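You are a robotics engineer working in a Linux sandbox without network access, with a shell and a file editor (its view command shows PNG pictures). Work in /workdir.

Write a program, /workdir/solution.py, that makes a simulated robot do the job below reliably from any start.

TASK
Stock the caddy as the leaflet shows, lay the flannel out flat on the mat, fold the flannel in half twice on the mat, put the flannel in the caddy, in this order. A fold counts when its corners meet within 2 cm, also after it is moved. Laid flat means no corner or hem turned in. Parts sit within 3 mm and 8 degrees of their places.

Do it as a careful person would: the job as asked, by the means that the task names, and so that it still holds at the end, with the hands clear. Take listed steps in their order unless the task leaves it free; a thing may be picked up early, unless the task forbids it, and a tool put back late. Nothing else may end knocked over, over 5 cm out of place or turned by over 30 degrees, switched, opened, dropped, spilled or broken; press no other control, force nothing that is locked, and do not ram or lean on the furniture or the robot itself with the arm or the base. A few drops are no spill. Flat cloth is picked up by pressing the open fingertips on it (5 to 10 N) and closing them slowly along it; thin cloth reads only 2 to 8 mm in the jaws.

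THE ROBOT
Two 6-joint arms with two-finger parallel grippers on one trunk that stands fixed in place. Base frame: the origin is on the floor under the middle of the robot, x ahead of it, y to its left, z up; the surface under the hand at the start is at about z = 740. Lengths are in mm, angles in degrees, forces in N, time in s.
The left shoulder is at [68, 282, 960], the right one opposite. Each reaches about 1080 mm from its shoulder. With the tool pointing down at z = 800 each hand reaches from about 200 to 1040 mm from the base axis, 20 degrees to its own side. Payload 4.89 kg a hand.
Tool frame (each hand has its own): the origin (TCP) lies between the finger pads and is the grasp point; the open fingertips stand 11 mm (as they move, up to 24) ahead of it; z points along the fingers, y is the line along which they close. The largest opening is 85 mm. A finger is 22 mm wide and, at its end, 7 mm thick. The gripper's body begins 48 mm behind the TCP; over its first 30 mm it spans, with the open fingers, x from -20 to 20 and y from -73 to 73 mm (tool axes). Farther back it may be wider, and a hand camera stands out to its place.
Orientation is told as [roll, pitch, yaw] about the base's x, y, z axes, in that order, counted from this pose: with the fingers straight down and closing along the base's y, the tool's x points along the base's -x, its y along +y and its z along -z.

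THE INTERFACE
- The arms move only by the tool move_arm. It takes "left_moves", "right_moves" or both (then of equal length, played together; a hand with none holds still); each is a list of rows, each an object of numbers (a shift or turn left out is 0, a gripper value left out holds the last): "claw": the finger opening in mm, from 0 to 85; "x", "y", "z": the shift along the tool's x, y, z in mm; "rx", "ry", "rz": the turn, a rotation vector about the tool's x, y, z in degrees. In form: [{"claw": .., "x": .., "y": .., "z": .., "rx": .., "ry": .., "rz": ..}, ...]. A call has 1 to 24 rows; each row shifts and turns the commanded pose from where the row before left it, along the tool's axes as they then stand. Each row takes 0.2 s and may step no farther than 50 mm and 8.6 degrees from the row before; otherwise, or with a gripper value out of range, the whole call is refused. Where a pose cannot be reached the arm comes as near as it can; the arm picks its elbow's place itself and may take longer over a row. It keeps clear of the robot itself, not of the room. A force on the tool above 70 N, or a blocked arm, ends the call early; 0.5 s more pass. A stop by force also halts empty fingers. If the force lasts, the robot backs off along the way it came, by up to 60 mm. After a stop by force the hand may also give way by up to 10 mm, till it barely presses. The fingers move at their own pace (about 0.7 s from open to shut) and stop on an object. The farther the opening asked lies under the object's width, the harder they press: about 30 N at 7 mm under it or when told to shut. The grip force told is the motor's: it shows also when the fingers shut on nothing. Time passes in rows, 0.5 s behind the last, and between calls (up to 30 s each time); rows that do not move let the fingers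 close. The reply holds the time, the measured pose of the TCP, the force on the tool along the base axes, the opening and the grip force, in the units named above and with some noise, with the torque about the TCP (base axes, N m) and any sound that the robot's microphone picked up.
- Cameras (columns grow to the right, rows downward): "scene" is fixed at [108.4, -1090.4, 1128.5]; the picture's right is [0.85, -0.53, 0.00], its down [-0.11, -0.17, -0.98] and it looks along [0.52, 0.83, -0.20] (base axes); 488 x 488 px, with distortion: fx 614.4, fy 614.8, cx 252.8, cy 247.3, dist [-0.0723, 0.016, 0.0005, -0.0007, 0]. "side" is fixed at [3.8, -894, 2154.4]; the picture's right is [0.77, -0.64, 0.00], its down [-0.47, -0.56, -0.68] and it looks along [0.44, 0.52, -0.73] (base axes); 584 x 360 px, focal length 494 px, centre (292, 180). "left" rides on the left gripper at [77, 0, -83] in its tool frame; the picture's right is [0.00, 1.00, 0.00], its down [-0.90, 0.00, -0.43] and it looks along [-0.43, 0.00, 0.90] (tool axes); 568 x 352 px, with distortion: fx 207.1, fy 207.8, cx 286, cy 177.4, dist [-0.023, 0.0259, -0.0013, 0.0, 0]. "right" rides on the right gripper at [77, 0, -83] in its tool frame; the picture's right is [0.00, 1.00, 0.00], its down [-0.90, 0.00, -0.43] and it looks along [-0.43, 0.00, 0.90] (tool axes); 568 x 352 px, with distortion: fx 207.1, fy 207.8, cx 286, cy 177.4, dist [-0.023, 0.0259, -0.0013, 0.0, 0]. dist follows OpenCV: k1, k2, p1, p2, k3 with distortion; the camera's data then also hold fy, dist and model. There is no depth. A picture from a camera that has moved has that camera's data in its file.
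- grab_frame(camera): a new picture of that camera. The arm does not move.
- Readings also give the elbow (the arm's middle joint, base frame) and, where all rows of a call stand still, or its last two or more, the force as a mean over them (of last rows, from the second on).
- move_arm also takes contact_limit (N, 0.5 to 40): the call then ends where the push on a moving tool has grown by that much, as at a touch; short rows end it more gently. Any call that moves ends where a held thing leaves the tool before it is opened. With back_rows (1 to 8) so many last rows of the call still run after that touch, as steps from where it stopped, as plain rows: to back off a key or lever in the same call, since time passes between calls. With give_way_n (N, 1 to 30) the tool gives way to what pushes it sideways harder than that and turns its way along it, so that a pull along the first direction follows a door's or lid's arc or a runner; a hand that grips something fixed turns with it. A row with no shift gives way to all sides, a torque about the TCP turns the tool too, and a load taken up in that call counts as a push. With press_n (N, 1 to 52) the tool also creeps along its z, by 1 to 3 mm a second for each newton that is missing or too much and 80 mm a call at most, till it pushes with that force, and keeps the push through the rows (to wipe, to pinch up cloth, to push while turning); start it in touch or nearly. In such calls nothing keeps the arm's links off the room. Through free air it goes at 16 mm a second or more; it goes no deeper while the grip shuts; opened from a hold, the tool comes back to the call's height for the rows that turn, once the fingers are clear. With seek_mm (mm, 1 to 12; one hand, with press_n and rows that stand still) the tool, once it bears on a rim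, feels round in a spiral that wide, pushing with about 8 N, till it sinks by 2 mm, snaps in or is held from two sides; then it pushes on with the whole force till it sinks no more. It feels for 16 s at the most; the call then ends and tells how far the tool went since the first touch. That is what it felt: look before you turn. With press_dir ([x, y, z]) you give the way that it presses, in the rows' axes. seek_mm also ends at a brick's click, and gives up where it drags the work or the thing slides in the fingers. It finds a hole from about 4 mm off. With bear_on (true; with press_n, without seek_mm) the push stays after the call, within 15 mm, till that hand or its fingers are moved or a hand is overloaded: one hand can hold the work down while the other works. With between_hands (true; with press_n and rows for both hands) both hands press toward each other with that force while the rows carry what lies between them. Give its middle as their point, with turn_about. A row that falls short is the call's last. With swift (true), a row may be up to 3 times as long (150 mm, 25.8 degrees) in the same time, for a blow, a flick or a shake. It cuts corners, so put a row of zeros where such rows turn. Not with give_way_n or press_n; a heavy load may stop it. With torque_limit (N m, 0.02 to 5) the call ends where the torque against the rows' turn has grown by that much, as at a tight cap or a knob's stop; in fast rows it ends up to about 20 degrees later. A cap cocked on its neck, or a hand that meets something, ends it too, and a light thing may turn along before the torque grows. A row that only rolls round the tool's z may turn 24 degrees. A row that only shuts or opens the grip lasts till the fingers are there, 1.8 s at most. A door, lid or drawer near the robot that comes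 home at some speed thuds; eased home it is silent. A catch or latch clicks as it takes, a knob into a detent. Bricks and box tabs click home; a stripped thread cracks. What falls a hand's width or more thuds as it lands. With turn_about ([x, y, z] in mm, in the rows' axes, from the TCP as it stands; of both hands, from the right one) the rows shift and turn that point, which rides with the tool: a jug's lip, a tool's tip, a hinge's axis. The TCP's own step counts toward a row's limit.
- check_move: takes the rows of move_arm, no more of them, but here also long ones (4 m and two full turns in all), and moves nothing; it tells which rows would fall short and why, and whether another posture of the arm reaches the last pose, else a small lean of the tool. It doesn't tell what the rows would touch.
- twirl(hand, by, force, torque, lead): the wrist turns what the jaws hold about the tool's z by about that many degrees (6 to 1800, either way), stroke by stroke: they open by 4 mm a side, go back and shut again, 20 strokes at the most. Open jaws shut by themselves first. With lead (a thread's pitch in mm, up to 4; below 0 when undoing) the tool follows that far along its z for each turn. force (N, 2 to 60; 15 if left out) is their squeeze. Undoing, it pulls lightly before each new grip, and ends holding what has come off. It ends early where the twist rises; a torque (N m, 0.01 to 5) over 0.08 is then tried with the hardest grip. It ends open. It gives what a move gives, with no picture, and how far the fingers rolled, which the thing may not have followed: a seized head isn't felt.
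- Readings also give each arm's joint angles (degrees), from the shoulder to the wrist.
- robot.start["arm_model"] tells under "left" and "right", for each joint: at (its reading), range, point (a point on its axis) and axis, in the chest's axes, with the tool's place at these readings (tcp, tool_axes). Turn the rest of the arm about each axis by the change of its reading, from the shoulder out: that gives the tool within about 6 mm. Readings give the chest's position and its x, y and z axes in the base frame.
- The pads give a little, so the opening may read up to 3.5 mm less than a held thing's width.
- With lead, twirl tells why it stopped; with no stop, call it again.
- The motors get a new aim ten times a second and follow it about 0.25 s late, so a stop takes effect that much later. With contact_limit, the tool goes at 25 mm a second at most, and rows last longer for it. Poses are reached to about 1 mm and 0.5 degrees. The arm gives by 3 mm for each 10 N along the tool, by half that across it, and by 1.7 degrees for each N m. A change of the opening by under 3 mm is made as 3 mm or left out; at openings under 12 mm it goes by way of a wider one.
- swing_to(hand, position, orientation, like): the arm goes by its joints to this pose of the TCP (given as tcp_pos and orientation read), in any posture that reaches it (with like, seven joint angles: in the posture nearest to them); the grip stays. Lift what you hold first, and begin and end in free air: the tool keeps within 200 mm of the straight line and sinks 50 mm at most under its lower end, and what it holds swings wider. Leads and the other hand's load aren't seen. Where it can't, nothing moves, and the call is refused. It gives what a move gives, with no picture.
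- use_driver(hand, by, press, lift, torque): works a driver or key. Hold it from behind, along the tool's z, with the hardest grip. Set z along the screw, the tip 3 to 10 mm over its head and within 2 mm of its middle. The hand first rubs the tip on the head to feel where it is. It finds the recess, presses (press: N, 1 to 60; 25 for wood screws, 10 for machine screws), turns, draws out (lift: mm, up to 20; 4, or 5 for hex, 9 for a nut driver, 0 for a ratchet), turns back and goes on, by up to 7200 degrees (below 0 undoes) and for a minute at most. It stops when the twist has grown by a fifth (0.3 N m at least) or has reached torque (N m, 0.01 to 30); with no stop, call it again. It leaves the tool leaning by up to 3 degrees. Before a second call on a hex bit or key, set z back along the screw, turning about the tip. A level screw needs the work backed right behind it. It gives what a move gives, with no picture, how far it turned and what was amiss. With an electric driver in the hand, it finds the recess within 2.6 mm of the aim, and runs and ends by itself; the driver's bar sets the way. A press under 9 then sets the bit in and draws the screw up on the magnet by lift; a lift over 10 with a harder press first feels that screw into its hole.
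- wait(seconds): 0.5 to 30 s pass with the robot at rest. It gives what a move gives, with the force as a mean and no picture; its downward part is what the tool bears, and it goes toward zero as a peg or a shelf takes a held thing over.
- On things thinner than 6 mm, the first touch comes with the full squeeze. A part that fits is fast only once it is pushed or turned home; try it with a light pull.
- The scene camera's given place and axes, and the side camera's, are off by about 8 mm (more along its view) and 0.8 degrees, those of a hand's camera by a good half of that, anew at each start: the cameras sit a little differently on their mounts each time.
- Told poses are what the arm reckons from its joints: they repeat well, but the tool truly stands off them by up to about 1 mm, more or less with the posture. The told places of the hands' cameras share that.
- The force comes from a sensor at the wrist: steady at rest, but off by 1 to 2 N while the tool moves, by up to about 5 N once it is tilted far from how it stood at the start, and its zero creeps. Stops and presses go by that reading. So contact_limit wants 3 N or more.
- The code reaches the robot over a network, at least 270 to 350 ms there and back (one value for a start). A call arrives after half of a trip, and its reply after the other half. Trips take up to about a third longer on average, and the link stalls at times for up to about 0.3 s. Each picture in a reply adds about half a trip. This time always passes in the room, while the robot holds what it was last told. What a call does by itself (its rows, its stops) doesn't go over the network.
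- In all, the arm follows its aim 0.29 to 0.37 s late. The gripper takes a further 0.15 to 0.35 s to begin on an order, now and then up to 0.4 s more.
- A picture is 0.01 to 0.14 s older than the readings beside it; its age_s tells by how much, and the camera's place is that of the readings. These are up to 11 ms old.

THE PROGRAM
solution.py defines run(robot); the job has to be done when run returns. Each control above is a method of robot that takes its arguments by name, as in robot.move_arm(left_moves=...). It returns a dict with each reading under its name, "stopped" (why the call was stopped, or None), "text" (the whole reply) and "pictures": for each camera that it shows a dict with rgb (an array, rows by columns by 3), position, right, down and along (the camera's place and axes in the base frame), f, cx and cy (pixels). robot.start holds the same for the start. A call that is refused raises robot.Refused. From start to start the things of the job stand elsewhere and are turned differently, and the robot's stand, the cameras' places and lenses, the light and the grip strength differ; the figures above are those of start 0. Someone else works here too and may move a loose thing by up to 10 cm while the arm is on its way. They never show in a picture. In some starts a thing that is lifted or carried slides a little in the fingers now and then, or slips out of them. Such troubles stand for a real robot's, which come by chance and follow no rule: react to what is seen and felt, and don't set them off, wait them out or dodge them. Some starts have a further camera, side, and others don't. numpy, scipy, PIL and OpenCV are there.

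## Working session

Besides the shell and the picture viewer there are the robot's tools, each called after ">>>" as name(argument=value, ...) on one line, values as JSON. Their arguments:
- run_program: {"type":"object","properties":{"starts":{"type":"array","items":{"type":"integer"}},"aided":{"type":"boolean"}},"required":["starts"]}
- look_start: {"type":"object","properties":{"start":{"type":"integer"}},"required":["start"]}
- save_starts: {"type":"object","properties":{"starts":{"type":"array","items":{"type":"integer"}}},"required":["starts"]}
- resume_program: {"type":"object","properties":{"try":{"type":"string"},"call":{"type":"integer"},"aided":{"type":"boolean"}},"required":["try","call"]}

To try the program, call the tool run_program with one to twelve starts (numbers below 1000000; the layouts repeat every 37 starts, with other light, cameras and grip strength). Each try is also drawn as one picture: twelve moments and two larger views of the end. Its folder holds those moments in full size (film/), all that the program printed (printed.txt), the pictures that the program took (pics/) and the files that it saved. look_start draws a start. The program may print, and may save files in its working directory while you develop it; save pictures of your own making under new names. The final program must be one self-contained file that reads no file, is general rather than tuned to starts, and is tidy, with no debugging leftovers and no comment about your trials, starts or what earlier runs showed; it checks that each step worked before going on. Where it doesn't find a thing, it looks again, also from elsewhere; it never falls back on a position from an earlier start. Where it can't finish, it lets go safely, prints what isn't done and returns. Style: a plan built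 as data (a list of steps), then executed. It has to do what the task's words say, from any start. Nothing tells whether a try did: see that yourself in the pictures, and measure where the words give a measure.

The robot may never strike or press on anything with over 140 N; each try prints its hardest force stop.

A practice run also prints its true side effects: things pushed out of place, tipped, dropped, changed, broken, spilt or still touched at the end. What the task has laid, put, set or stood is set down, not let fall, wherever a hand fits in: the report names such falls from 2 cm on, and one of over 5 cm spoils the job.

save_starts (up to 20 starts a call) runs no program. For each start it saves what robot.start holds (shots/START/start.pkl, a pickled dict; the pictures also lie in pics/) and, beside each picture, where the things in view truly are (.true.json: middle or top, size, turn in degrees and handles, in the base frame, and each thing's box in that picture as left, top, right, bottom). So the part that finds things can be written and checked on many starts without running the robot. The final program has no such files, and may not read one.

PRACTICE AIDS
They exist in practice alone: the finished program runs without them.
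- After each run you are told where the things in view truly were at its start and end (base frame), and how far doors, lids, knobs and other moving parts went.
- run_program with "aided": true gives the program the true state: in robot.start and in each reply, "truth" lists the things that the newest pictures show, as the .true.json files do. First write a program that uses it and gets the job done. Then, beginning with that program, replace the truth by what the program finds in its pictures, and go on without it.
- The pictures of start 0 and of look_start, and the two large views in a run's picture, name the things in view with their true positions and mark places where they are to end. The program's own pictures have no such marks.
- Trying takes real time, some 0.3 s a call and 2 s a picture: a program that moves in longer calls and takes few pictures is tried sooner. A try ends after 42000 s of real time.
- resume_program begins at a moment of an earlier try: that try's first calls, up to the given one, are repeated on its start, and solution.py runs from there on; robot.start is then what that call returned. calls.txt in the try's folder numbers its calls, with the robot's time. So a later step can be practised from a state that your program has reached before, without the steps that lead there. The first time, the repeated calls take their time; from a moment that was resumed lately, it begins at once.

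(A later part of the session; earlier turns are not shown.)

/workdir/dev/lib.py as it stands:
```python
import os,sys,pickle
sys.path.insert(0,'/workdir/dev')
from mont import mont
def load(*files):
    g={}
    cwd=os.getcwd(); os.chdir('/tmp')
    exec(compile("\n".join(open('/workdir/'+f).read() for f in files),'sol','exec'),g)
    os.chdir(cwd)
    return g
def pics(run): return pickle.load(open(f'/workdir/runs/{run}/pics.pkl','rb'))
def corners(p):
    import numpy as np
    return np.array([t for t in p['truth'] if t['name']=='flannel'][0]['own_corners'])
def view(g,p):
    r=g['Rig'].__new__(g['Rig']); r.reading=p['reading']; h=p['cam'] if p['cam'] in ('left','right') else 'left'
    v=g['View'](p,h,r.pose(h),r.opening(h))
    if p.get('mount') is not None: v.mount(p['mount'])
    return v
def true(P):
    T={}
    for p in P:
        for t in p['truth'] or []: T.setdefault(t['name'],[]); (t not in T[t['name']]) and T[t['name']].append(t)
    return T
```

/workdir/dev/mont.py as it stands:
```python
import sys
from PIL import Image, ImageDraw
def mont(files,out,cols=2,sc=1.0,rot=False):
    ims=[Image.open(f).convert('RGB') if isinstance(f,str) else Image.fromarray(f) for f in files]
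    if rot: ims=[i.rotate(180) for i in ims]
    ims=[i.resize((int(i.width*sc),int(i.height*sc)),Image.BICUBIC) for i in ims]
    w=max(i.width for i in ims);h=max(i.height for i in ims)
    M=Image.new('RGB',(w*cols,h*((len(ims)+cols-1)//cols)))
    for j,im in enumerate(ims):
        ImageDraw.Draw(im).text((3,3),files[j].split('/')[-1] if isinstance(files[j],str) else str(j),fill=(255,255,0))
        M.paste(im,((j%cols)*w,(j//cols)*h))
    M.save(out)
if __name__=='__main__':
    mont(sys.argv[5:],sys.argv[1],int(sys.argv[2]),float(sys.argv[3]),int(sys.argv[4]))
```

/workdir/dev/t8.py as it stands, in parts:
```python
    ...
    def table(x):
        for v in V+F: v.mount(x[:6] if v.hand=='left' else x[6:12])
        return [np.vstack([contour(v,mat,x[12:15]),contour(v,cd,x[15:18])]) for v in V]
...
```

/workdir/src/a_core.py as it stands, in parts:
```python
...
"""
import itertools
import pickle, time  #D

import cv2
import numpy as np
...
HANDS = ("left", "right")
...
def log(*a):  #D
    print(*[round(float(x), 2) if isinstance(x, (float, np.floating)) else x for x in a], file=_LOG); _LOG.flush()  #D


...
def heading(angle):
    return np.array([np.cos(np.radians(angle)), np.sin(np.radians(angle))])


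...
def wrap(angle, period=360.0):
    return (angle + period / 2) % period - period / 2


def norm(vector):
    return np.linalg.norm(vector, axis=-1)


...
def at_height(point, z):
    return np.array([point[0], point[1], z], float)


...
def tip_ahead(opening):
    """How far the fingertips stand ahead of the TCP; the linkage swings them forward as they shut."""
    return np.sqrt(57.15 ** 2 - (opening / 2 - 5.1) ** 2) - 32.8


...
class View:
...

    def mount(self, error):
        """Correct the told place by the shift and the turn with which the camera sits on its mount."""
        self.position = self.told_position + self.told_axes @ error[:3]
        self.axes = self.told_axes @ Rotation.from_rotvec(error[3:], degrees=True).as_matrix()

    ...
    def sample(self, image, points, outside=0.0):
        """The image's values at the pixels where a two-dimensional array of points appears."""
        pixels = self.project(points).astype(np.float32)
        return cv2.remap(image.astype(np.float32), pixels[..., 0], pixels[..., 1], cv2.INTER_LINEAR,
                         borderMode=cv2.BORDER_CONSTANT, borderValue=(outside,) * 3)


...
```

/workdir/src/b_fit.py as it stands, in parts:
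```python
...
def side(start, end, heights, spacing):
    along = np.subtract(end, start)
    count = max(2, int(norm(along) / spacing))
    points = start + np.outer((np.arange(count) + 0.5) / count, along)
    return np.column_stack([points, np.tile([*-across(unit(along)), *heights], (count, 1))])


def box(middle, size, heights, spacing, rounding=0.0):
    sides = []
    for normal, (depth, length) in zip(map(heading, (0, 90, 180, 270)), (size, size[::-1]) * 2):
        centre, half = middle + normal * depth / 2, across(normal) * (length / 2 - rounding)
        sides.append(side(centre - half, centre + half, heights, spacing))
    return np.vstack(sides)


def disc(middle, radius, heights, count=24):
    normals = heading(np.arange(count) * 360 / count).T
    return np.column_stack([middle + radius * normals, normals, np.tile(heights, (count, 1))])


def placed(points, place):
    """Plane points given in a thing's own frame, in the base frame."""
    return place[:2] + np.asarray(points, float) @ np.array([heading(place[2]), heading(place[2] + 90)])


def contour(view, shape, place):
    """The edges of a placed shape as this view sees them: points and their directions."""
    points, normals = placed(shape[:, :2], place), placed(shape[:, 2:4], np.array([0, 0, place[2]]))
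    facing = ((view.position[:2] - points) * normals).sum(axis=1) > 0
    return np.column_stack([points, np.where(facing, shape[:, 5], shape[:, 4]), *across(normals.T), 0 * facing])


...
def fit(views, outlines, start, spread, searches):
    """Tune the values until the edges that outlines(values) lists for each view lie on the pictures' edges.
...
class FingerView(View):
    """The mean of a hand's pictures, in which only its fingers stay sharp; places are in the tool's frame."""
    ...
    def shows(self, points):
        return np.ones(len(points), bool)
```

View /workdir/v/a.png

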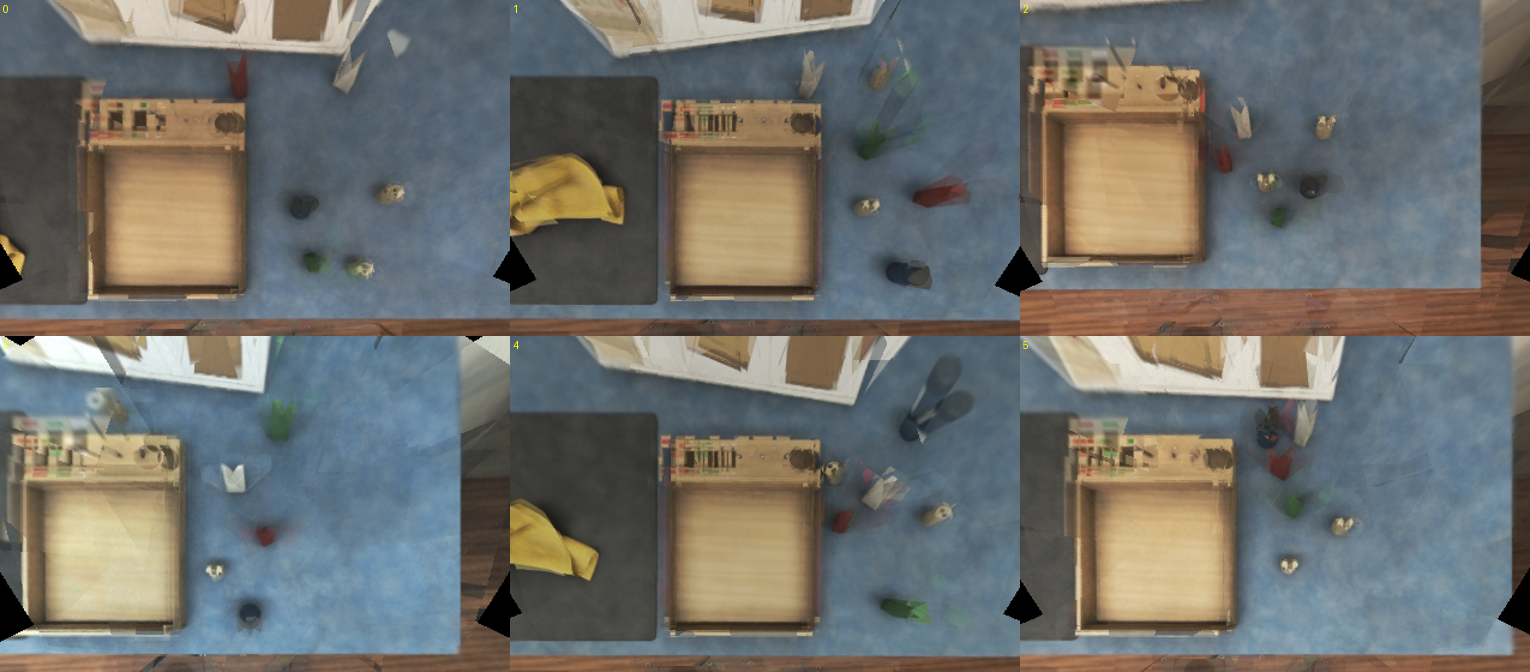

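```bash
cd /workdir; python3 - <<'E'
import json,glob,collections
for s in range(27):
    T={}
    for f in glob.glob(f'shots/{s}/pics/*.true.json'):
        for t in json.load(open(f))['things']:
            T[(t['name'],tuple(t.get('centre',t.get('top'))))]=t
    print(s,' '.join(f"{k[0][:5]}{[int(x) for x in k[1]]}{int(t.get('yaw',0))}".replace(' ','') for k,t in sorted(T.items()) if k[0] not in('flannel','caddy')))
E
cat > src/d_bench.py <<'E'


# ---------------------------------------------------------------- the bench

TABLE = 740.0
MAT_SIZE, MAT_TOP = (376.0, 396.0), TABLE + 2
CADDY_SIZE, WALL_TOP, RACK_TOP, PIN_TOP = (300.0, 236.0), TABLE + 31, TABLE + 28, TABLE + 48
TRAY_MIDDLE, TRAY_FLOOR = (-32.0, 0.0), TABLE + 6
SLOTS = [(118.0, 94.0), (118.0, 58.0), (118.0, 22.0)]
PINS = [(118.0, -14.0), (118.0, -48.0)]
RECESS = (118.0, -90.0)
TABS = [(u + end, v) for u, v in SLOTS for end in (-22.5, 22.5)]

MAT_SHAPE = box(np.zeros(2), MAT_SIZE, (MAT_TOP, TABLE), 20, rounding=12)
CADDY_SHAPE = np.vstack([side((80, 118), (-144, 118), (WALL_TOP, TABLE), 14), side((-150, 112), (-150, -112), (WALL_TOP, TABLE), 14),
                         side((-144, -118), (80, -118), (WALL_TOP, TABLE), 14), side((92, -118), (146, -118), (RACK_TOP, TABLE), 10),
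                         side((150, -112), (150, 112), (RACK_TOP, TABLE), 14), side((146, 118), (92, 118), (RACK_TOP, TABLE), 10)])
RACK_SHAPE = np.vstack([CADDY_SHAPE] + [box(np.array(tab), (7.0, 22.0), (RACK_TOP, RACK_TOP), 5, rounding=2) for tab in TABS])


class Kind(NamedTuple):
    """A sort of part. Its tone is that of its top, relative to the table's."""
    name: str
    size: tuple
    height: float
    tone: tuple
    seat_level: float

    @property
    def round(self):
        return self.size[0] == self.size[1]

    def shape(self, heights):
        if self.round:
            return disc(np.zeros(2), self.size[0] / 2, heights)
        return box(np.zeros(2), self.size, heights, 3.5, rounding=2.5)


STICKS = (Kind("red stick", (30.0, 20.0), 62.0, (0.95, -0.26, -0.55), TABLE + 6),
          Kind("green stick", (30.0, 20.0), 62.0, (-0.23, -0.60, 0.15), TABLE + 6),
          Kind("white stick", (30.0, 20.0), 62.0, (0.19, -0.17, 0.65), TABLE + 6))
DRUM = Kind("felt drum", (26.0, 26.0), 28.0, (0.22, -0.31, 0.55), RACK_TOP)
POT = Kind("polish pot", (36.0, 36.0), 48.0, (0.20, -0.18, -0.65), TABLE + 14)


class Part:
    """A part: its kind, its seat in the caddy's frame, and where it was last seen standing."""

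    def __init__(self, kind, seat):
        self.kind, self.seat, self.seated = kind, seat, False
        self.place, self.foot = None, TABLE

    @property
    def top(self):
        return self.foot + self.kind.height


def tones(rgb):
    """Log red over green, log blue over green, and log green."""
    red, green, blue = np.moveaxis(np.log(rgb + 2), -1, 0)
    return np.stack([red - green, blue - green, green], -1)


def likeness(tone, wanted, spread=(0.09, 0.09, 0.4)):
    return np.exp(-0.5 * (((tone - wanted) / spread) ** 2).sum(axis=-1))


def grid(middle, half, cell, z):
    x, y = np.meshgrid(*[c + np.arange(-h, h + 1e-6, cell) for c, h in zip(middle[:2], half)], indexing="ij")
    return np.dstack([x, y, np.full_like(x, z)])


def gap_to_box(points, place, size):
    """How far plane points lie outside a rectangle (negative inside)."""
    local = np.abs((points[..., :2] - place[:2]) @ np.array([heading(place[2]), heading(place[2] + 90)]).T) - np.array(size) / 2
    return norm(np.maximum(local, 0)) + np.minimum(local.max(axis=-1), 0)


def layers(views, images, points):
    """What each view's image shows at the points; NaN where it does not see them."""
    return np.array([np.where(view.shows(points), view.sample(image, points), np.nan) for view, image in zip(views, images)])


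def footprints(views, sizes):
    """The rough places of rectangles of these sizes that hide the blue table top."""
    points, bare = grid((850, 100), (380, 700), 4.0, TABLE), []
    for hand in HANDS:
        own = [view for view in views if view.hand == hand]
        blue = layers(own, [view.tones[..., 1] - view.tones[..., 0] for view in own], points)
        bare.extend(np.nan_to_num(np.clip((blue - np.nanpercentile(blue, 85) + 0.28) / 0.12, 0, 1)))
    bare = np.sort(bare, axis=0)[-2].astype(np.float32)
    places = []
    for size in sizes:
        best = (0.0, None)
        for yaw in np.arange(-30.0, 31.0, 2.0):
            gap = gap_to_box(grid((0, 0), (280, 280), 4.0, 0), np.array([0, 0, yaw]), size)
            outer, inner = np.abs(gap - 9) < 7, np.abs(gap + 9) < 7
            score = cv2.filter2D(bare, -1, outer / outer.sum() - inner / inner.sum(), borderType=cv2.BORDER_CONSTANT)
            if score.max() > best[0]:
                best = (score.max(), at_height(points.reshape(-1, 3)[score.argmax()], yaw))
        log("footprint", *best)  #D
        places.append(best[1] if best[0] > 0.5 else None)
    return places


def pad_edges(opening):
    """The outline of both finger pads against the background, in the tool's frame."""
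    inner, tip, half = opening / 2 - 0.9, tip_ahead(opening) - 0.3, 9.4
    edges = ([[-half, inner, tip - back, 0, 0, 1] for back in np.linspace(5, 26, 12)]
             + [[x, inner, tip, 1, 0, 0] for x in np.linspace(-7, 7, 12)]
             + [[half, inner + out, tip, 0, 1, 0] for out in np.linspace(1, 2, 6)])
    return np.vstack([edges, np.array(edges) * [1, -1, 1, 1, 1, 1]])


def calibrate(views, mat, caddy):
    """How both cameras sit on their mounts, and the exact places of mat and caddy; None if the pictures do not fit."""
    fingers = [FingerView([view for view in views if view.hand == hand]) for hand in HANDS]

    def bench(values):
        for view in views + fingers:
            view.mount(values[:12].reshape(2, 6)[HANDS.index(view.hand)])
        return [np.vstack([contour(view, MAT_SHAPE, values[12:15]), contour(view, CADDY_SHAPE, values[15:])]) for view in views]

    spread = np.array([4, 4, 6, 0.5, 0.5, 0.5] * 2 + [10, 10, 3] * 2)
    values, _ = fit(views, bench, np.r_[np.zeros(12), mat, caddy], spread, (9, 6, 4))
    values, quality = fit(views + fingers, lambda trial: bench(trial) + [pad_edges(view.opening) for view in fingers],
                          values, spread, (7, 4, 2.5, 2))
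    bench(values)
    log("calibration", quality, np.round(values, 2).tolist())  #D
    return (dict(zip(HANDS, values[:12].reshape(2, 6))), values[12:15], values[15:]) if quality > 0.65 else None


class Bench:
    """What is known of the things on the table."""

    def __init__(self):
        self.mat = self.caddy = None
        self.table_tones = {}
        self.parts = []

    def colours(self, view):
        return view.tones - self.table_tones[view.hand]

    def learn_table(self, views):
        rims = [placed(box(np.zeros(2), np.add(size, 28), (0, 0), 10)[:, :2], place) for size, place in ((MAT_SIZE, self.mat), (CADDY_SIZE, self.caddy))]
        points = np.insert(np.vstack(rims), 2, TABLE, axis=1)
        for hand in HANDS:
            seen = np.vstack([view.sample(view.tones, points[None])[0, view.shows(points)] for view in views if view.hand == hand])
            blue = seen[:, 1] - seen[:, 0]
            self.table_tones[hand] = np.median(seen[blue > np.median(blue)], axis=0)

    def read_rack(self, views):
        """List the parts in the leaflet's order, each stick with the slot that has its colour."""
        points = np.insert(placed(TABS, self.caddy), 2, RACK_TOP, axis=1)[None]
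        red, blue = (np.nanmedian(layers(views, [self.colours(view)[..., k] for view in views], points).reshape(-1, 3, 2), axis=(0, 2)) for k in (0, 1))
        misses = norm(np.array([kind.tone[:2] for kind in STICKS])[None] - np.column_stack([red, blue])[:, None])
        sticks = [Part(STICKS[kind], SLOTS[slot]) for slot, kind in zip(*optimize.linear_sum_assignment(misses))]
        self.parts = sticks + [Part(DRUM, pin) for pin in PINS] + [Part(POT, RECESS)]

    def level(self, point):
        """The height of the surface on which a part at this point stands."""
        if gap_to_box(point, self.caddy, CADDY_SIZE) < 0:
            return TRAY_FLOOR
        return MAT_TOP if gap_to_box(point, self.mat, MAT_SIZE) < 0 else TABLE

    def refit_caddy(self, views):
        place, quality = fit(views, lambda trial: [contour(view, RACK_SHAPE, trial) for view in views], self.caddy, np.array([5.0, 5.0, 2.0]), (5, 2.5, 2))
        log("caddy", quality, np.round(place, 2).tolist())  #D
        if quality > 0.45:
            self.caddy = place
        return quality > 0.45

    def refit(self, part, views, guess, yaws=(0.0,)):
        """Fit the part's outline near the guessed place, and keep the result if outline and colour agree."""
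        foot = part.foot if part.seated else self.level(guess)
        top = foot + part.kind.height
        shape = part.kind.shape((top, top)) if part.seated else np.vstack([part.kind.shape((top, foot)), part.kind.shape((top, top))])
        spread = np.array([6.0, 6.0, 1e-3 if part.kind.round else 30.0])
        fits = [fit(views, lambda trial: [contour(view, shape, trial) for view in views], guess + [0, 0, yaw], spread, (5, 3, 2))
                for yaw in (yaws[:1] if part.kind.round else yaws)]
        place, quality = max(fits, key=lambda result: result[1])
        points = np.insert(placed(0.7 * shape[:, :2], place), 2, top, axis=1)[None]
        like = layers(views, [likeness(self.colours(view), part.kind.tone) for view in views], points)
        colour = np.nansum(like) / max(np.isfinite(like).sum(), 1)
        log("refit", part.kind.name, quality, colour, np.round(place, 1).tolist())  #D
        if quality > 0.45 and colour > 0.35:
            part.place, part.foot = place, foot
        return quality > 0.45 and colour > 0.35

    def search(self, part, views, middle, half):
        """Look for the part in this stretch of the table, leaving out the rack and the places of the other parts."""
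        radius, points = min(part.kind.size) / 2, grid(middle, half, 2.0, TABLE + part.kind.height)
        like = layers(views, [likeness(self.colours(view), part.kind.tone) for view in views], points)
        inside = np.nansum(like, axis=0) / (np.isfinite(like).sum(axis=0) + 0.5)
        around = np.nan_to_num(like, nan=1.0).min(axis=0)
        distance = norm(grid((0, 0), (36, 36), 2.0, 0))
        top, ring = distance <= radius, np.abs(distance - max(part.kind.size) / 2 - 10) < 5
        score = cv2.filter2D(inside, -1, top / top.sum()) - cv2.filter2D(around, -1, ring / ring.sum())
        walls = np.abs(gap_to_box(points, self.caddy, CADDY_SIZE) + 4) < radius
        score[walls | (gap_to_box(points, at_height(placed((118, 0), self.caddy), self.caddy[2]), (90, 236)) < 0)] = 0
        for other in self.parts:
            if other is not part and other.place is not None:
                score[norm(points[..., :2] - other.place[:2]) < 22] = 0
        for _ in range(3):
            spot = points.reshape(-1, 3)[score.argmax()]
            log("search", part.kind.name, score.max(), spot)  #D
            nearest = sorted(views, key=lambda view: norm(view.position - spot) + 1e3 * (not view.shows(spot)))[:4]
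            if score.max() > 0.15 and self.refit(part, nearest, at_height(spot, 0), np.arange(0.0, 180.0, 30.0)):
                return True
            score[norm(points - spot) < 20] = 0
        return False
E
python3 - <<'E'
import re
s=open('/workdir/src/a_core.py').read()
s=s.replace("import itertools\n","import itertools\nfrom functools import cached_property\nfrom typing import NamedTuple\n")
s=s.replace('''    def mount(self, error):
        """Correct''','''    @cached_property
    def tones(self):
        """For each pixel: log red over green, log blue over green, and log green."""
        red, green, blue = np.moveaxis(np.log(cv2.GaussianBlur(self.rgb, (0, 0), 0.6) + 2), -1, 0)
        return np.stack([red - green, blue - green, green], -1)

    def mount(self, error):
        """Correct''')
open('/workdir/src/a_core.py','w').write(s)
s=open('/workdir/src/d_bench.py').read()
a=s.index("def tones(rgb)"); b=s.index("def likeness")
open('/workdir/src/d_bench.py','w').write(s[:a]+s[b:])
E
cat > dev/t10.py <<'E'
from lib import *
g=load('src/a_core.py','src/b_fit.py','src/d_bench.py'); g['log']=lambda *a: print('     ',*[round(float(x),2) if isinstance(x,(float,np.floating)) else x for x in a]); globals().update(g)
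import time
for s in (0,3,8,14,20,22):
    P=pics(f'012_start{s}'); T=true(P); V=[view(g,p) for p in P]
    t=time.time()
    mat,caddy=footprints(V,(MAT_SIZE,CADDY_SIZE))
    B=Bench(); mounts,B.mat,B.caddy=calibrate(V,mat,caddy)
    B.learn_table(V); B.read_rack(V); print(s,[p.kind.name[:3] for p in B.parts],B.table_tones['right'].round(2).tolist(),round(time.time()-t))
    for p in B.parts:
        ok=B.search(p,V,(830,-200),(280,420))
        if ok:
            e=min(((norm(p.place[:2]-t['centre'][:2]),t) for n in T for t in T[n] if n[:3]==p.kind.name[:3] and 'caddy' not in n),key=lambda r:r[0])
            print('  ',p.kind.name,'err',p.place[:2]-e[1]['centre'][:2],'' if p.kind.round else round(wrap(p.place[2]-e[1]['yaw']-90,180),1))
        else: print('   MISSED',p.kind.name)
    print(round(time.time()-t))
E
cd dev; python3 t10.py 2>&1 | cut -c1-200
```

```text
0 felt[656,-342,754]177 felt[773,-389,754]-153 green[664,-268,771]-72 mat[783,305,742]-90 polis[752,-249,764]49 polis[763,-40,764]-90 redc[948,-148,771]-65 white[961,-320,771]-30
1 felt[736,-191,754]3 felt[999,-302,754]20 green[843,-218,771]55 mat[833,305,742]-90 polis[859,-400,764]156 redc[997,-211,771]40 white[751,-326,771]105
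2 felt[756,-195,754]131 felt[864,-253,754]-73 green[734,-372,771]17 mat[783,305,742]-90 polis[860,-198,764]66 redc[1005,-307,771]-59 white[723,-256,771]129
3 felt[755,-335,754]123 felt[963,-360,754]2 green[851,-343,771]53 mat[783,205,742]-90 polis[648,-392,764]54 polis[763,-140,764]-90 redc[770,-435,771]160 white[952,-244,771]60
4 felt[690,-247,754]138 felt[970,-234,754]25 green[863,-263,771]2 mat[783,305,742]-90 polis[803,-220,764]147 polis[763,-40,764]-90 redc[980,-183,771]144 white[802,-292,771]154
5 felt[805,-299,754]-82 felt[948,-98,754]-110 green[868,-216,771]-56 polis[752,-233,764]-27 polis[763,-40,764]-90 redc[929,-338,771]-156 white[985,-230,771]-13
6 felt[931,-240,754]169 felt[990,-59,754]0 green[675,-168,771]-54 mat[783,355,742]-90 polis[747,-213,764]51 redc[867,-217,771]-71 white[928,-167,771]116
7 felt[638,-176,754]15 felt[769,-158,754]142 green[706,-152,771]104 mat[783,355,742]-90 polis[916,-151,764]-162 polis[763,10,764]-90 redc[825,-250,771]-122 white[848,-328,771]-43
8 felt[794,-160,754]139 felt[881,-254,754]50 green[737,-181,771]-111 mat[833,405,742]-90 polis[786,-233,764]-90 polis[813,60,764]-90 redc[827,-92,771]-80 white[885,-123,771]94
9 felt[679,-389,754]121 felt[917,-354,754]142 green[688,-306,771]128 mat[783,205,742]-90 polis[836,-314,764]171 redc[921,-438,771]-146 white[955,-204,771]38
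10 felt[639,-286,754]-7 felt[740,-253,754]-66 green[890,-193,771]121 mat[783,305,742]-90 polis[623,-213,764]167 polis[763,-40,764]-90 redc[631,-331,771]86 white[874,-315,771]121
11 felt[666,-318,754]-74 felt[742,-302,754]103 green[913,-287,771]98 mat[783,205,742]-90 polis[933,-433,764]95 polis[763,-140,764]-90 redc[872,-336,771]83 white[638,-380,771]-164
12 felt[869,-480,754]-14 felt[870,-360,754]77 green[823,-335,771]-22 mat[783,205,742]-90 polis[882,-293,764]-179 polis[763,-140,764]-90 redc[750,-339,771]-173 white[658,-412,771]-118
13 felt[724,-241,754]147 felt[750,-292,754]-152 green[821,-240,771]-169 mat[833,255,742]-90 polis[895,-310,764]167 polis[813,-90,764]-90 redc[728,-344,771]120 white[813,-306,771]-45
14 felt[709,-111,754]-52 felt[964,49,754]-66 green[936,-215,771]173 mat[783,405,742]-90 polis[636,-166,764]-57 polis[763,60,764]-90 redc[765,-190,771]119 white[850,-142,771]-179
15 felt[827,-92,754]-61 felt[858,-247,754]47 green[1021,-131,771]-4 mat[833,405,742]-90 polis[734,-122,764]22 polis[813,60,764]-90 redc[814,-165,771]153 white[1009,-59,771]36
16 felt[621,-342,754]156 felt[864,-317,754]-104 green[664,-408,771]-119 mat[783,205,742]-90 polis[842,-419,764]47 polis[763,-140,764]-90 redc[771,-350,771]145 white[775,-291,771]-69
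17 felt[738,-180,754]40 felt[956,-315,754]154 green[941,-120,771]-7 mat[783,355,742]-90 polis[765,-258,764]-149 polis[763,10,764]-90 redc[915,-233,771]-47 white[964,-201,771]176
18 felt[848,-303,754]-101 felt[993,-384,754]86 green[708,-303,771]13 mat[783,255,742]-90 polis[972,-188,764]96 polis[763,-90,764]-90 redc[763,-241,771]-103 white[628,-296,771]-71
19 felt[679,-380,754]-38 felt[735,-468,754]177 green[816,-364,771]85 mat[783,205,742]-90 polis[912,-335,764]37 polis[763,-140,764]-90 redc[840,-295,771]16 white[741,-349,771]101
20 felt[799,-447,754]-85 felt[868,-289,754]-11 green[650,-383,771]150 mat[783,205,742]-90 polis[944,-417,764]130 redc[789,-297,771]78 white[828,-352,771]-36
21 felt[877,-151,754]56 felt[906,-209,754]-163 green[669,-168,771]-47 mat[783,405,742]-90 polis[755,-254,764]5 polis[763,60,764]-90 redc[962,-2,771]67 white[762,-141,771]59
22 felt[717,-195,754]131 felt[781,-280,754]156 green[812,-205,771]54 mat[783,355,742]-90 polis[929,-160,764]-155 redc[874,-180,771]-31 white[932,-219,771]63
23 felt[675,-281,754]17 felt[677,-339,754]-158 green[777,-196,771]-86 mat[783,305,742]-90 polis[880,-218,764]-49 polis[763,-40,764]-90 redc[660,-199,771]-167 white[809,-369,771]-2
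24 felt[766,-332,754]-168 felt[796,-154,754]-103 green[985,-216,771]-163 mat[833,355,742]-90 polis[683,-181,764]125 polis[813,10,764]-90 redc[857,-243,771]178 white[995,-71,771]4
25 felt[732,-361,754]-75 felt[926,-251,754]-18 green[859,-324,771]-167 mat[833,255,742]-90 polis[832,-381,764]-79 polis[813,-90,764]-90 redc[668,-259,771]-123 white[740,-301,771]-25
26 felt[643,-352,754]87 felt[890,-415,754]-14 green[807,-466,771]24 mat[783,205,742]-90 polis[716,-340,764]90 polis[763,-140,764]-90 redc[949,-327,771]-11 white[812,-320,771]-97
      footprint 0.78 [782. 300.   0.]
      footprint 0.8 [762. -40.   0.]
      calibration 0.93 [1.85, 0.34, -4.97, -0.06, 0.09, 0.19, -3.45, -1.96, -1.9, 0.31, -0.09, -0.09, 782.83, 303.57, -0.05, 763.08, -39.51, -0.01]
0 ['red', 'gre', 'whi', 'fel', 'fel', 'pol'] [-0.10999999940395355, 0.07999999821186066, 4.619999885559082] 2
      search red stick 0.3 [ 944. -146.  802.]
      refit red stick 0.85 0.29 [947.8, -147.7, 23.3]
      search red stick 0.11 [ 928. -134.  802.]
      search red stick 0.05 [ 928. -158.  802.]
   MISSED red stick
      search green stick 0.6 [ 664. -266.  802.]
      refit green stick 0.86 0.6 [664.7, -268.1, 19.0]
   green stick err [ 0.7 -0.1] 1.0
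      search white stick 0.7 [ 956. -312.  802.]
      refit white stick 0.77 0.78 [960.2, -319.3, 61.8]
   white stick err [-0.8  0.7] 1.8
      search felt drum 0.64 [ 656. -340.  768.]
      refit felt drum 1.0 0.83 [656.4, -342.0, 0.0]
   felt drum err [ 0.4 -0. ] 
      search felt drum 0.63 [ 772. -386.  768.]
      refit felt drum 0.96 0.75 [773.6, -388.5, -0.0]
   felt drum err [0.6 0.5] 
      search polish pot 0.59 [908. 196. 788.]
      refit polish pot 0.05 0.86 [907.9, 194.3, -0.0]
      search polish pot 0.59 [908. 220. 788.]
      refit polish pot 0.03 0.85 [907.3, 204.5, -0.0]
      search polish pot 0.58 [908. 176. 788.]
      refit polish pot 0.06 0.87 [907.8, 174.2, -0.0]
   MISSED polish pot
5
      footprint 0.67 [778. 200.   0.]
      footprint 0.77 [ 778. -140.    0.]
      calibration 0.74 [4.03, 1.46, -2.64, -0.54, 0.06, 0.59, 5.97, 4.76, -5.69, 0.01, -1.09, 0.07, 782.88, 205.55, -0.06, 766.89, -138.46, -0.55]
3 ['red', 'gre', 'whi', 'fel', 'fel', 'pol'] [-0.11999999731779099, 0.07999999821186066, 4.590000152587891] 3
      search red stick 0.41 [ 770. -442.  802.]
      refit red stick 0.92 0.36 [770.3, -444.7, 69.4]
   red stick err [ 0.3 -9.7] -0.6
      search green stick 0.38 [ 852. -348.  802.]
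      refit green stick 0.82 0.38 [852.1, -347.4, 140.4]
   green stick err [ 1.1 -4.4] -2.6
      search white stick 0.73 [ 948. -240.  802.]
      refit white stick 0.55 0.73 [954.3, -244.7, 154.0]
   white stick err [ 2.3 -0.7] 4.0
      search felt drum 0.62 [ 754. -338.  768.]
      refit felt drum 0.65 0.75 [754.1, -338.5, 0.0]
   felt drum err [-0.9 -3.5] 
      search felt drum 0.47 [1008.   36.  768.]
      refit felt drum 0.27 0.92 [1008.6, 30.6, 0.0]
      search felt drum 0.46 [ 964. -364.  768.]
      refit felt drum 0.72 0.62 [969.5, -365.2, -0.0]
   felt drum err [ 6.5 -5.2] 
      search polish pot 0.61 [910. 218. 788.]
      refit polish pot 0.13 0.9 [918.7, 220.5, -0.0]
      search polish pot 0.6 [910. 178. 788.]
      refit polish pot 0.04 0.92 [908.6, 176.6, -0.0]
      search polish pot 0.6 [910. 198. 788.]
      refit polish pot 0.04 0.91 [908.5, 197.0, -0.0]
   MISSED polish pot
6
      footprint 0.9 [830. 416.   0.]
      footprint 0.78 [814.  60.   0.]
      calibration 0.92 [-6.09, -0.76, 9.08, 0.15, 0.02, 0.5, -3.26, -1.96, -2.34, -0.15, 0.22, 0.31, 832.52, 404.08, -0.04, 813.08, 60.38, 0.06]
8 ['red', 'gre', 'whi', 'fel', 'fel', 'pol'] [-0.09000000357627869, 0.07000000029802322, 4.630000114440918] 2
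      search red stick 0.57 [826. -90. 802.]
      refit red stick 0.98 0.6 [827.0, -91.6, 10.0]
   red stick err [0.  0.4] -0.0
      search green stick 0.67 [ 738. -182.  802.]
      refit green stick 0.93 0.7 [737.1, -180.8, 159.8]
   green stick err [0.1 0.2] 0.8
      search white stick 0.72 [1028.  168.  802.]
      refit white stick 0.22 0.87 [1028.8, 170.0, 120.6]
      search white stick 0.69 [ 882. -122.  802.]
      refit white stick 0.93 0.76 [884.5, -123.2, 4.4]
   white stick err [-0.5 -0.2] 0.4
      search felt drum 0.58 [ 792. -160.  768.]
      refit felt drum 0.94 0.69 [793.7, -160.0, -0.0]
   felt drum err [-0.3 -0. ] 
      search felt drum 0.58 [ 880. -254.  768.]
      refit felt drum 0.98 0.89 [881.5, -253.9, -0.0]
   felt drum err [0.5 0.1] 
      search polish pot 0.65 [ 786. -232.  788.]
      refit polish pot 0.88 0.8 [786.3, -232.8, -0.0]
   polish pot err [0.3 0.2] 
5
      footprint 0.9 [782. 412.   0.]
      footprint 0.8 [758.  64.   0.]
      calibration 0.91 [-1.86, 4.03, 6.69, 0.4, -0.59, 0.24, -3.53, 4.26, 4.31, -0.14, 0.06, -0.36, 783.98, 402.69, -0.07, 764.28, 59.74, -0.05]
14 ['red', 'gre', 'whi', 'fel', 'fel', 'pol'] [-0.2199999988079071, 0.14000000059604645, 4.730000019073486] 2
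      search red stick 0.53 [ 764. -190.  802.]
      refit red stick 0.84 0.46 [765.2, -190.4, 28.3]
   red stick err [ 0.2 -0.4] -0.7
      search green stick 0.67 [ 932. -212.  802.]
      refit green stick 0.86 0.65 [935.2, -214.2, 82.8]
   green stick err [-0.8  0.8] -0.2
      search white stick 0.86 [ 846. -140.  802.]
      refit white stick 0.97 0.92 [849.5, -142.3, 91.2]
   white stick err [-0.5 -0.3] 0.2
      search felt drum 0.61 [ 710. -112.  768.]
      refit felt drum 0.95 0.8 [709.7, -111.6, 0.0]
   felt drum err [ 0.7 -0.6] 
      search felt drum 0.6 [962.  48. 768.]
      refit felt drum 0.94 0.74 [964.7, 49.1, 0.0]
   felt drum err [0.7 0.1] 
      search polish pot 0.48 [858. 220. 788.]
      refit polish pot 0.09 0.71 [856.0, 221.4, -0.0]
      search polish pot 0.47 [838. 220. 788.]
      refit polish pot 0.07 0.69 [838.1, 221.6, -0.0]
      search polish pot 0.47 [818. 220. 788.]
      refit polish pot 0.08 0.69 [820.0, 221.5, 0.0]
   MISSED polish pot
5
      footprint 0.95 [782. 200.   0.]
      footprint 0.79 [ 770. -140.    0.]
      calibration 0.72 [2.16, -1.55, 4.26, -0.05, 0.06, 0.36, 3.67, -4.27, -14.34, -0.13, -0.36, 0.07, 782.77, 205.67, 0.27, 765.49, -139.24, -0.25]
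20 ['red', 'gre', 'whi', 'fel', 'fel', 'pol'] [-0.14000000059604645, 0.07000000029802322, 4.559999942779541] 3
      search red stick 0.44 [ 786. -298.  802.]
      refit red stick 0.7 0.45 [785.9, -300.2, 167.7]
   red stick err [-3.1 -3.2] -0.3
      search green stick 0.55 [ 644. -380.  802.]
      refit green stick 0.73 0.52 [644.1, -385.9, 59.2]
   green stick err [-5.9 -2.9] -0.8
      search white stick 0.72 [ 822. -346.  802.]
      refit white stick 0.93 0.71 [825.7, -355.2, 53.4]
   white stick err [-2.3 -3.2] -0.6
      search felt drum 0.52 [1054.   20.  768.]
      refit felt drum 0.49 0.89 [1050.9, 20.0, 0.0]
   felt drum err [182.9 309. ] 
      search felt drum 0.52 [1052.   68.  768.]
      refit felt drum 0.37 0.9 [1049.3, 77.0, -0.0]
      search felt drum 0.51 [ 866. -290.  768.]
      refit felt drum 0.74 0.71 [867.3, -292.4, 0.0]
   felt drum err [-0.7 -3.4] 
      search polish pot 0.63 [908. 220. 788.]
      refit polish pot 0.04 0.94 [907.5, 215.5, 0.0]
      search polish pot 0.63 [908. 200. 788.]
      refit polish pot 0.05 0.94 [907.8, 201.1, 0.0]
      search polish pot 0.63 [908. 180. 788.]
      refit polish pot 0.04 0.94 [907.5, 176.7, -0.0]
   MISSED polish pot
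6
      footprint 0.94 [782. 352.   0.]
      footprint 0.79 [758.   4.   0.]
      calibration 0.93 [4.0, -2.17, 9.12, 0.12, -0.01, 0.32, 1.91, 0.14, 4.25, -0.45, 0.3, -0.58, 782.95, 352.92, -0.08, 763.48, 8.93, -0.02]
22 ['red', 'gre', 'whi', 'fel', 'fel', 'pol'] [-0.14000000059604645, 0.09000000357627869, 4.739999771118164] 2
      search red stick 0.56 [ 870. -180.  802.]
      refit red stick 0.94 0.63 [873.5, -181.4, 59.1]
   red stick err [-0.5 -1.4] 0.1
      search green stick 0.62 [ 810. -206.  802.]
      refit green stick 0.95 0.69 [811.7, -206.1, -33.8]
   green stick err [-0.3 -1.1] 2.2
      search white stick 0.84 [ 930. -218.  802.]
      refit white stick 0.9 0.88 [931.7, -219.8, 152.4]
   white stick err [-0.3 -0.8] -0.6
      search felt drum 0.59 [ 780. -280.  768.]
      refit felt drum 0.99 0.79 [781.3, -280.8, -0.0]
   felt drum err [ 0.3 -0.8] 
      search felt drum 0.58 [ 718. -196.  768.]
      refit felt drum 0.98 0.76 [718.0, -196.4, 0.0]
   felt drum err [ 1.  -1.4] 
      search polish pot 0.66 [760. 220. 788.]
      refit polish pot 0.02 0.77 [755.9, 222.2, 0.0]
      search polish pot 0.65 [ 926. -160.  788.]
      refit polish pot 0.8 0.78 [928.9, -161.4, -0.0]
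   polish pot err [-0.1 -1.4] 
5
```

```bash
cd /workdir; python3 - <<'E'
s=open('/workdir/src/d_bench.py').read()
s=s.replace('''def likeness(tone, wanted, spread=(0.09, 0.09, 0.4)):
    return np.exp(-0.5 * (((tone - wanted) / spread) ** 2).sum(axis=-1))
''','''def likeness(tone, wanted):
    spread = np.array([0.06, 0.06, 0.35]) + 0.12 * np.abs(wanted)
    return np.exp(-0.5 * (((tone - wanted) / spread) ** 2).sum(axis=-1))
''')
s=s.replace('''    values, _ = fit(views, bench, np.r_[np.zeros(12), mat, caddy], spread, (9, 6, 4))
''','''    places, _ = fit(views, lambda trial: bench(np.r_[np.zeros(12), trial]), np.r_[mat, caddy], spread[12:], (16, 12, 8))
    values, _ = fit(views, bench, np.r_[np.zeros(12), places], spread, (8, 6, 4))
''')
s=s.replace("if quality > 0.65 else None","if quality > 0.78 else None")
a=s.index("    def learn_table"); b=s.index("    def read_rack")
s=s[:a]+'''    def learn_table(self, views):
        points = grid(self.caddy, (160, 500), 6.0, TABLE)
        for hand in HANDS:
            seen = np.vstack([view.sample(view.tones, points)[view.shows(points)] for view in views if view.hand == hand])
            blue = seen[:, 1] - seen[:, 0]
            self.table_tones[hand] = np.median(seen[blue > np.percentile(blue, 95) - 0.2], axis=0)

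'''+s[b:]
s=s.replace('''        around = np.nan_to_num(like, nan=1.0).min(axis=0)
''','''        bare = np.nan_to_num(layers(views, [likeness(self.colours(view), np.zeros(3)) for view in views], grid(middle, half, 2.0, TABLE))).max(axis=0)
''')
s=s.replace('''        score = cv2.filter2D(inside, -1, top / top.sum()) - cv2.filter2D(around, -1, ring / ring.sum())
''','''        score = cv2.filter2D(inside, -1, top / top.sum() - ring / ring.sum())
        on_table = (gap_to_box(points, self.caddy, CADDY_SIZE) > 0) & (gap_to_box(points, self.mat, MAT_SIZE) > 0)
        score[on_table & (cv2.filter2D(bare, -1, ring / ring.sum()) < 0.15)] = 0
''')
s=s.replace('''        if quality > 0.45 and colour > 0.35:
            part.place, part.foot = place, foot
        return quality > 0.45 and colour > 0.35''','''        agrees = quality > 0.55 and colour > 0.35
        if agrees:
            part.place, part.foot = place, foot
        return agrees''')
open('/workdir/src/d_bench.py','w').write(s)
E
cat > dev/t10.py <<'E'
from lib import *
g=load('src/a_core.py','src/b_fit.py','src/d_bench.py'); LG=[]; g['log']=lambda *a: LG.append(a); globals().update(g)
import time
for s in (0,3,8,14,20,22):
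    P=pics(f'012_start{s}'); T=true(P); V=[view(g,p) for p in P]
    t=time.time()
    mat,caddy=footprints(V,(MAT_SIZE,CADDY_SIZE))
    B=Bench(); mounts,B.mat,B.caddy=calibrate(V,mat,caddy)
    B.learn_table(V); B.read_rack(V); print(s,round(LG[-1][1],2),[p.kind.name[:3] for p in B.parts],(100*B.table_tones['right']).round(),B.caddy)
    for p in B.parts:
        LG.clear(); ok=B.search(p,V,(830,-200),(280,420))
        if ok:
            e=min(((norm(p.place[:2]-t['centre'][:2]),t) for n in T for t in T[n] if n[:3]==p.kind.name[:3] and 'caddy' not in n),key=lambda r:r[0])
            pts=np.insert(placed(0.7*p.kind.shape((0,0))[:,:2],p.place),2,p.top,axis=1)
            C=np.median(np.vstack([v.sample(B.colours(v),pts[None])[0,v.shows(pts)] for v in V]),0)
            print('  ',p.kind.name[:3],len(LG)//2,np.round([100*LG[-2][2],100*LG[-1][2],100*LG[-1][3]]),'err',p.place[:2]-e[1]['centre'][:2],'' if p.kind.round else round(wrap(p.place[2]-e[1]['yaw']-90,180),1),(100*C).round())
        else: print('   MISSED',p.kind.name,LG)
E
cd dev; python3 t10.py 2>&1 | cut -c1-200
```

```text
0 0.93 ['red', 'gre', 'whi', 'fel', 'fel', 'pol'] [-13.  11. 465.] [763.1 -39.5  -0. ]
   red 1 [54. 84. 68.] err [-0.2  0.2] -1.9 [ 80. -25. -45.]
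   gre 1 [74. 86. 80.] err [ 0.7 -0. ] 1.1 [-22. -55.  27.]
   whi 1 [48. 76. 89.] err [-0.9  0.3] 1.4 [ 16. -17.  72.]
   fel 1 [ 71. 100.  91.] err [ 0.3 -0. ]  [ 20. -32.  66.]
   fel 1 [66. 96. 83.] err [0.6 0.5]  [ 20. -31.  59.]
   pol 1 [63. 86. 81.] err [ 0.8 -0.4]  [ 17. -16. -69.]
3 0.89 ['red', 'gre', 'whi', 'fel', 'fel', 'pol'] [-16.  11. 463.] [ 762.4 -140.3   -0.2]
   red 1 [67. 91. 66.] err [-2.1  0.1] -1.5 [ 88. -23. -41.]
   gre 1 [49. 91. 45.] err [-2.  -0.4] -0.5 [-17. -49.   2.]
   whi 1 [57. 92. 94.] err [-1.9 -0.6] 0.8 [ 17. -16.  72.]
   fel 1 [70. 98. 84.] err [-0.8 -0.4]  [ 22. -31.  59.]
   fel 1 [55. 99. 73.] err [-1.4 -0.6]  [ 21. -27.  54.]
   pol 1 [55. 83. 68.] err [-1.  -0.3]  [ 18. -16. -31.]
8 0.79 ['red', 'gre', 'whi', 'fel', 'fel', 'pol'] [-11.   8. 469.] [821.2  60.1  -0. ]
   red 1 [60. 98. 83.] err [0.1 0.3] -0.1 [ 89. -23. -38.]
   gre 1 [77. 93. 84.] err [0.1 0.2] 0.9 [-23. -58.  24.]
   whi 1 [62. 92. 91.] err [-0.5 -0.4] 0.3 [ 16. -14.  65.]
   fel 1 [62. 94. 79.] err [-0.3 -0.1]  [ 20. -30.  53.]
   fel 1 [58. 99. 92.] err [ 0.3 -0. ]  [ 20. -30.  50.]
   pol 1 [68. 88. 88.] err [0.2 0.2]  [ 19. -16. -84.]
14 0.84 ['red', 'gre', 'whi', 'fel', 'fel', 'pol'] [-24.  15. 488.] [772.2  59.9  -0.1]
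   red 1 [72. 85. 75.] err [ 0.2 -0.3] -0.6 [ 90. -23. -49.]
   gre 1 [69. 90. 75.] err [-0.9  0.7] -0.3 [-20. -53.  11.]
   whi 1 [73. 97. 97.] err [-0.5 -0.4] 0.1 [ 19. -16.  64.]
   fel 1 [67. 96. 94.] err [ 0.8 -0.6]  [ 22. -27.  55.]
   fel 1 [58. 89. 77.] err [0.7 0.4]  [ 21. -28.  55.]
   pol 1 [57. 86. 73.] err [1.2 0.1]  [ 19. -16. -32.]
20 0.87 ['red', 'gre', 'whi', 'fel', 'fel', 'pol'] [-18.  10. 470.] [ 762.1 -139.1   -0.2]
   red 1 [69. 98. 83.] err [-2.   0.3] -0.2 [ 90. -24. -55.]
   gre 1 [77. 95. 83.] err [-2.  1.] -0.4 [-23. -58.  24.]
   whi 1 [67. 95. 94.] err [-2.   1.1] -0.4 [ 19. -15.  61.]
   fel 1 [51. 99. 77.] err [-2.1  0.6]  [ 22. -25.  51.]
   fel 1 [44. 98. 64.] err [-1.4  0.1]  [ 24. -31.  44.]
   pol 1 [52. 78. 69.] err [-3.8  3.3]  [ 17. -15. -75.]
22 0.87 ['red', 'gre', 'whi', 'fel', 'fel', 'pol'] [-17.  10. 485.] [771.4   8.9  -0. ]
   red 1 [62. 93. 88.] err [-0.7 -1.3] 0.0 [ 87. -23. -54.]
   gre 1 [67. 92. 77.] err [-0.5 -1.1] 0.5 [-19. -54.   7.]
   whi 1 [53. 87. 96.] err [-0.6 -0.7] -0.4 [ 18. -16.  58.]
   fel 1 [67. 98. 91.] err [ 1.1 -1.3]  [ 21. -27.  53.]
   fel 1 [59. 99. 84.] err [ 0.2 -0.6]  [ 22. -28.  45.]
   pol 1 [47. 79. 70.] err [-0.4 -1.4]  [ 19. -18. -88.]
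```

```bash
cd /workdir; python3 - <<'E'
s=open('/workdir/src/d_bench.py').read()
a=s.index("def footprints"); b=s.index("    places = []")
s=s[:a]+'''def bare_table(view):
    """The view with a picture that is bright where it shows the blue table top and dark elsewhere."""
    points, blue = grid((800, 50), (200, 550), 8.0, TABLE), view.tones[..., 1] - view.tones[..., 0]
    level = np.percentile(view.sample(blue, points)[view.shows(points)], 92)
    bare = copy.copy(view)
    bare.rgb = np.dstack([np.clip((blue - level + 0.3) / 0.18, 0, 1) * 100] * 3)
    return bare


def footprints(views, sizes):
    """The rough places of rectangles of these sizes that hide the table top."""
    points = grid((850, 100), (380, 700), 4.0, TABLE)
    bare = np.sort(np.nan_to_num(layers(views, [bare_table(view).rgb[..., 0] / 100 for view in views], points)), axis=0)[-2]
'''+s[b:]
a=s.index("    fingers = [FingerView"); b=s.index('    log("calibration"')
s=s[:a]+'''    fingers = [FingerView([view for view in views if view.hand == hand]) for hand in HANDS]
    plain = [bare_table(view) for view in views]

    def bench(values):
        for view in views + plain + fingers:
            view.mount(values[:12].reshape(2, 6)[HANDS.index(view.hand)])
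        return [np.vstack([contour(view, MAT_SHAPE, values[12:15]), contour(view, CADDY_SHAPE, values[15:])]) for view in views]

    spread = np.array([4, 4, 6, 0.5, 0.5, 0.5] * 2 + [10, 10, 3] * 2)
    values, _ = fit(plain, bench, np.r_[np.zeros(12), mat, caddy], spread, (20, 12, 6))
    values, _ = fit(views, bench, values, spread, (4, 3))
    values, quality = fit(views + fingers, lambda trial: bench(trial) + [pad_edges(view.opening) for view in fingers],
                          values, spread, (6, 4, 2.5, 2))
    bench(values)
'''+s[b:]
s=s.replace("(0.95, -0.26, -0.55)","(0.87, -0.24, -0.47)").replace("(-0.23, -0.60, 0.15)","(-0.21, -0.55, 0.15)").replace("(0.19, -0.17, 0.65)","(0.18, -0.16, 0.65)").replace("(0.22, -0.31, 0.55)","(0.21, -0.29, 0.54)").replace("(0.20, -0.18, -0.65)","(0.18, -0.16, -0.62)")
open('/workdir/src/d_bench.py','w').write(s)
s=open('/workdir/src/a_core.py').read()
s=s.replace("import itertools\n","import copy\nimport itertools\n")
open('/workdir/src/a_core.py','w').write(s)
E
cd dev; python3 t10.py 2>&1 | cut -c1-200 | grep -v "^   [gwf]"
```

```text
0 0.93 ['red', 'gre', 'whi', 'fel', 'fel', 'pol'] [-13.  11. 465.] [763.1 -39.5  -0. ]
   red 1 [64. 84. 84.] err [-0.2  0.2] -1.9 [ 80. -25. -45.]
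   pol 1 [68. 86. 86.] err [ 0.8 -0.4]  [ 17. -16. -69.]
3 0.89 ['red', 'gre', 'whi', 'fel', 'fel', 'pol'] [-16.  11. 463.] [ 762.4 -140.3   -0.2]
   red 1 [71. 91. 76.] err [-2.1  0.1] -1.5 [ 88. -23. -41.]
   pol 1 [60. 83. 75.] err [-1.  -0.3]  [ 18. -16. -31.]
8 0.92 ['red', 'gre', 'whi', 'fel', 'fel', 'pol'] [-11.   8. 470.] [813.1  60.4   0.1]
   red 1 [61. 98. 87.] err [0.  0.4] -0.0 [ 89. -23. -38.]
   pol 1 [67. 88. 87.] err [0.3 0.2]  [ 19. -16. -84.]
14 0.91 ['red', 'gre', 'whi', 'fel', 'fel', 'pol'] [-24.  15. 489.] [764.3  59.7  -0.1]
   red 1 [71. 86. 81.] err [ 0.2 -0.4] -0.6 [ 90. -23. -50.]
   pol 1 [63. 85. 80.] err [ 1.2 -0. ]  [ 19. -16. -32.]
20 0.87 ['red', 'gre', 'whi', 'fel', 'fel', 'pol'] [-18.  10. 470.] [ 762.1 -139.1   -0.2]
   red 1 [65. 97. 84.] err [-2.   0.3] -0.3 [ 90. -24. -55.]
   pol 1 [53. 79. 74.] err [-4.   3.2]  [ 16. -15. -75.]
22 0.94 ['red', 'gre', 'whi', 'fel', 'fel', 'pol'] [-17.  10. 486.] [763.5   8.9  -0. ]
   red 1 [61. 94. 86.] err [-0.5 -1.4] 0.1 [ 87. -23. -55.]
   pol 1 [44. 81. 61.] err [-0.1 -1.4]  [ 19. -18. -88.]
```

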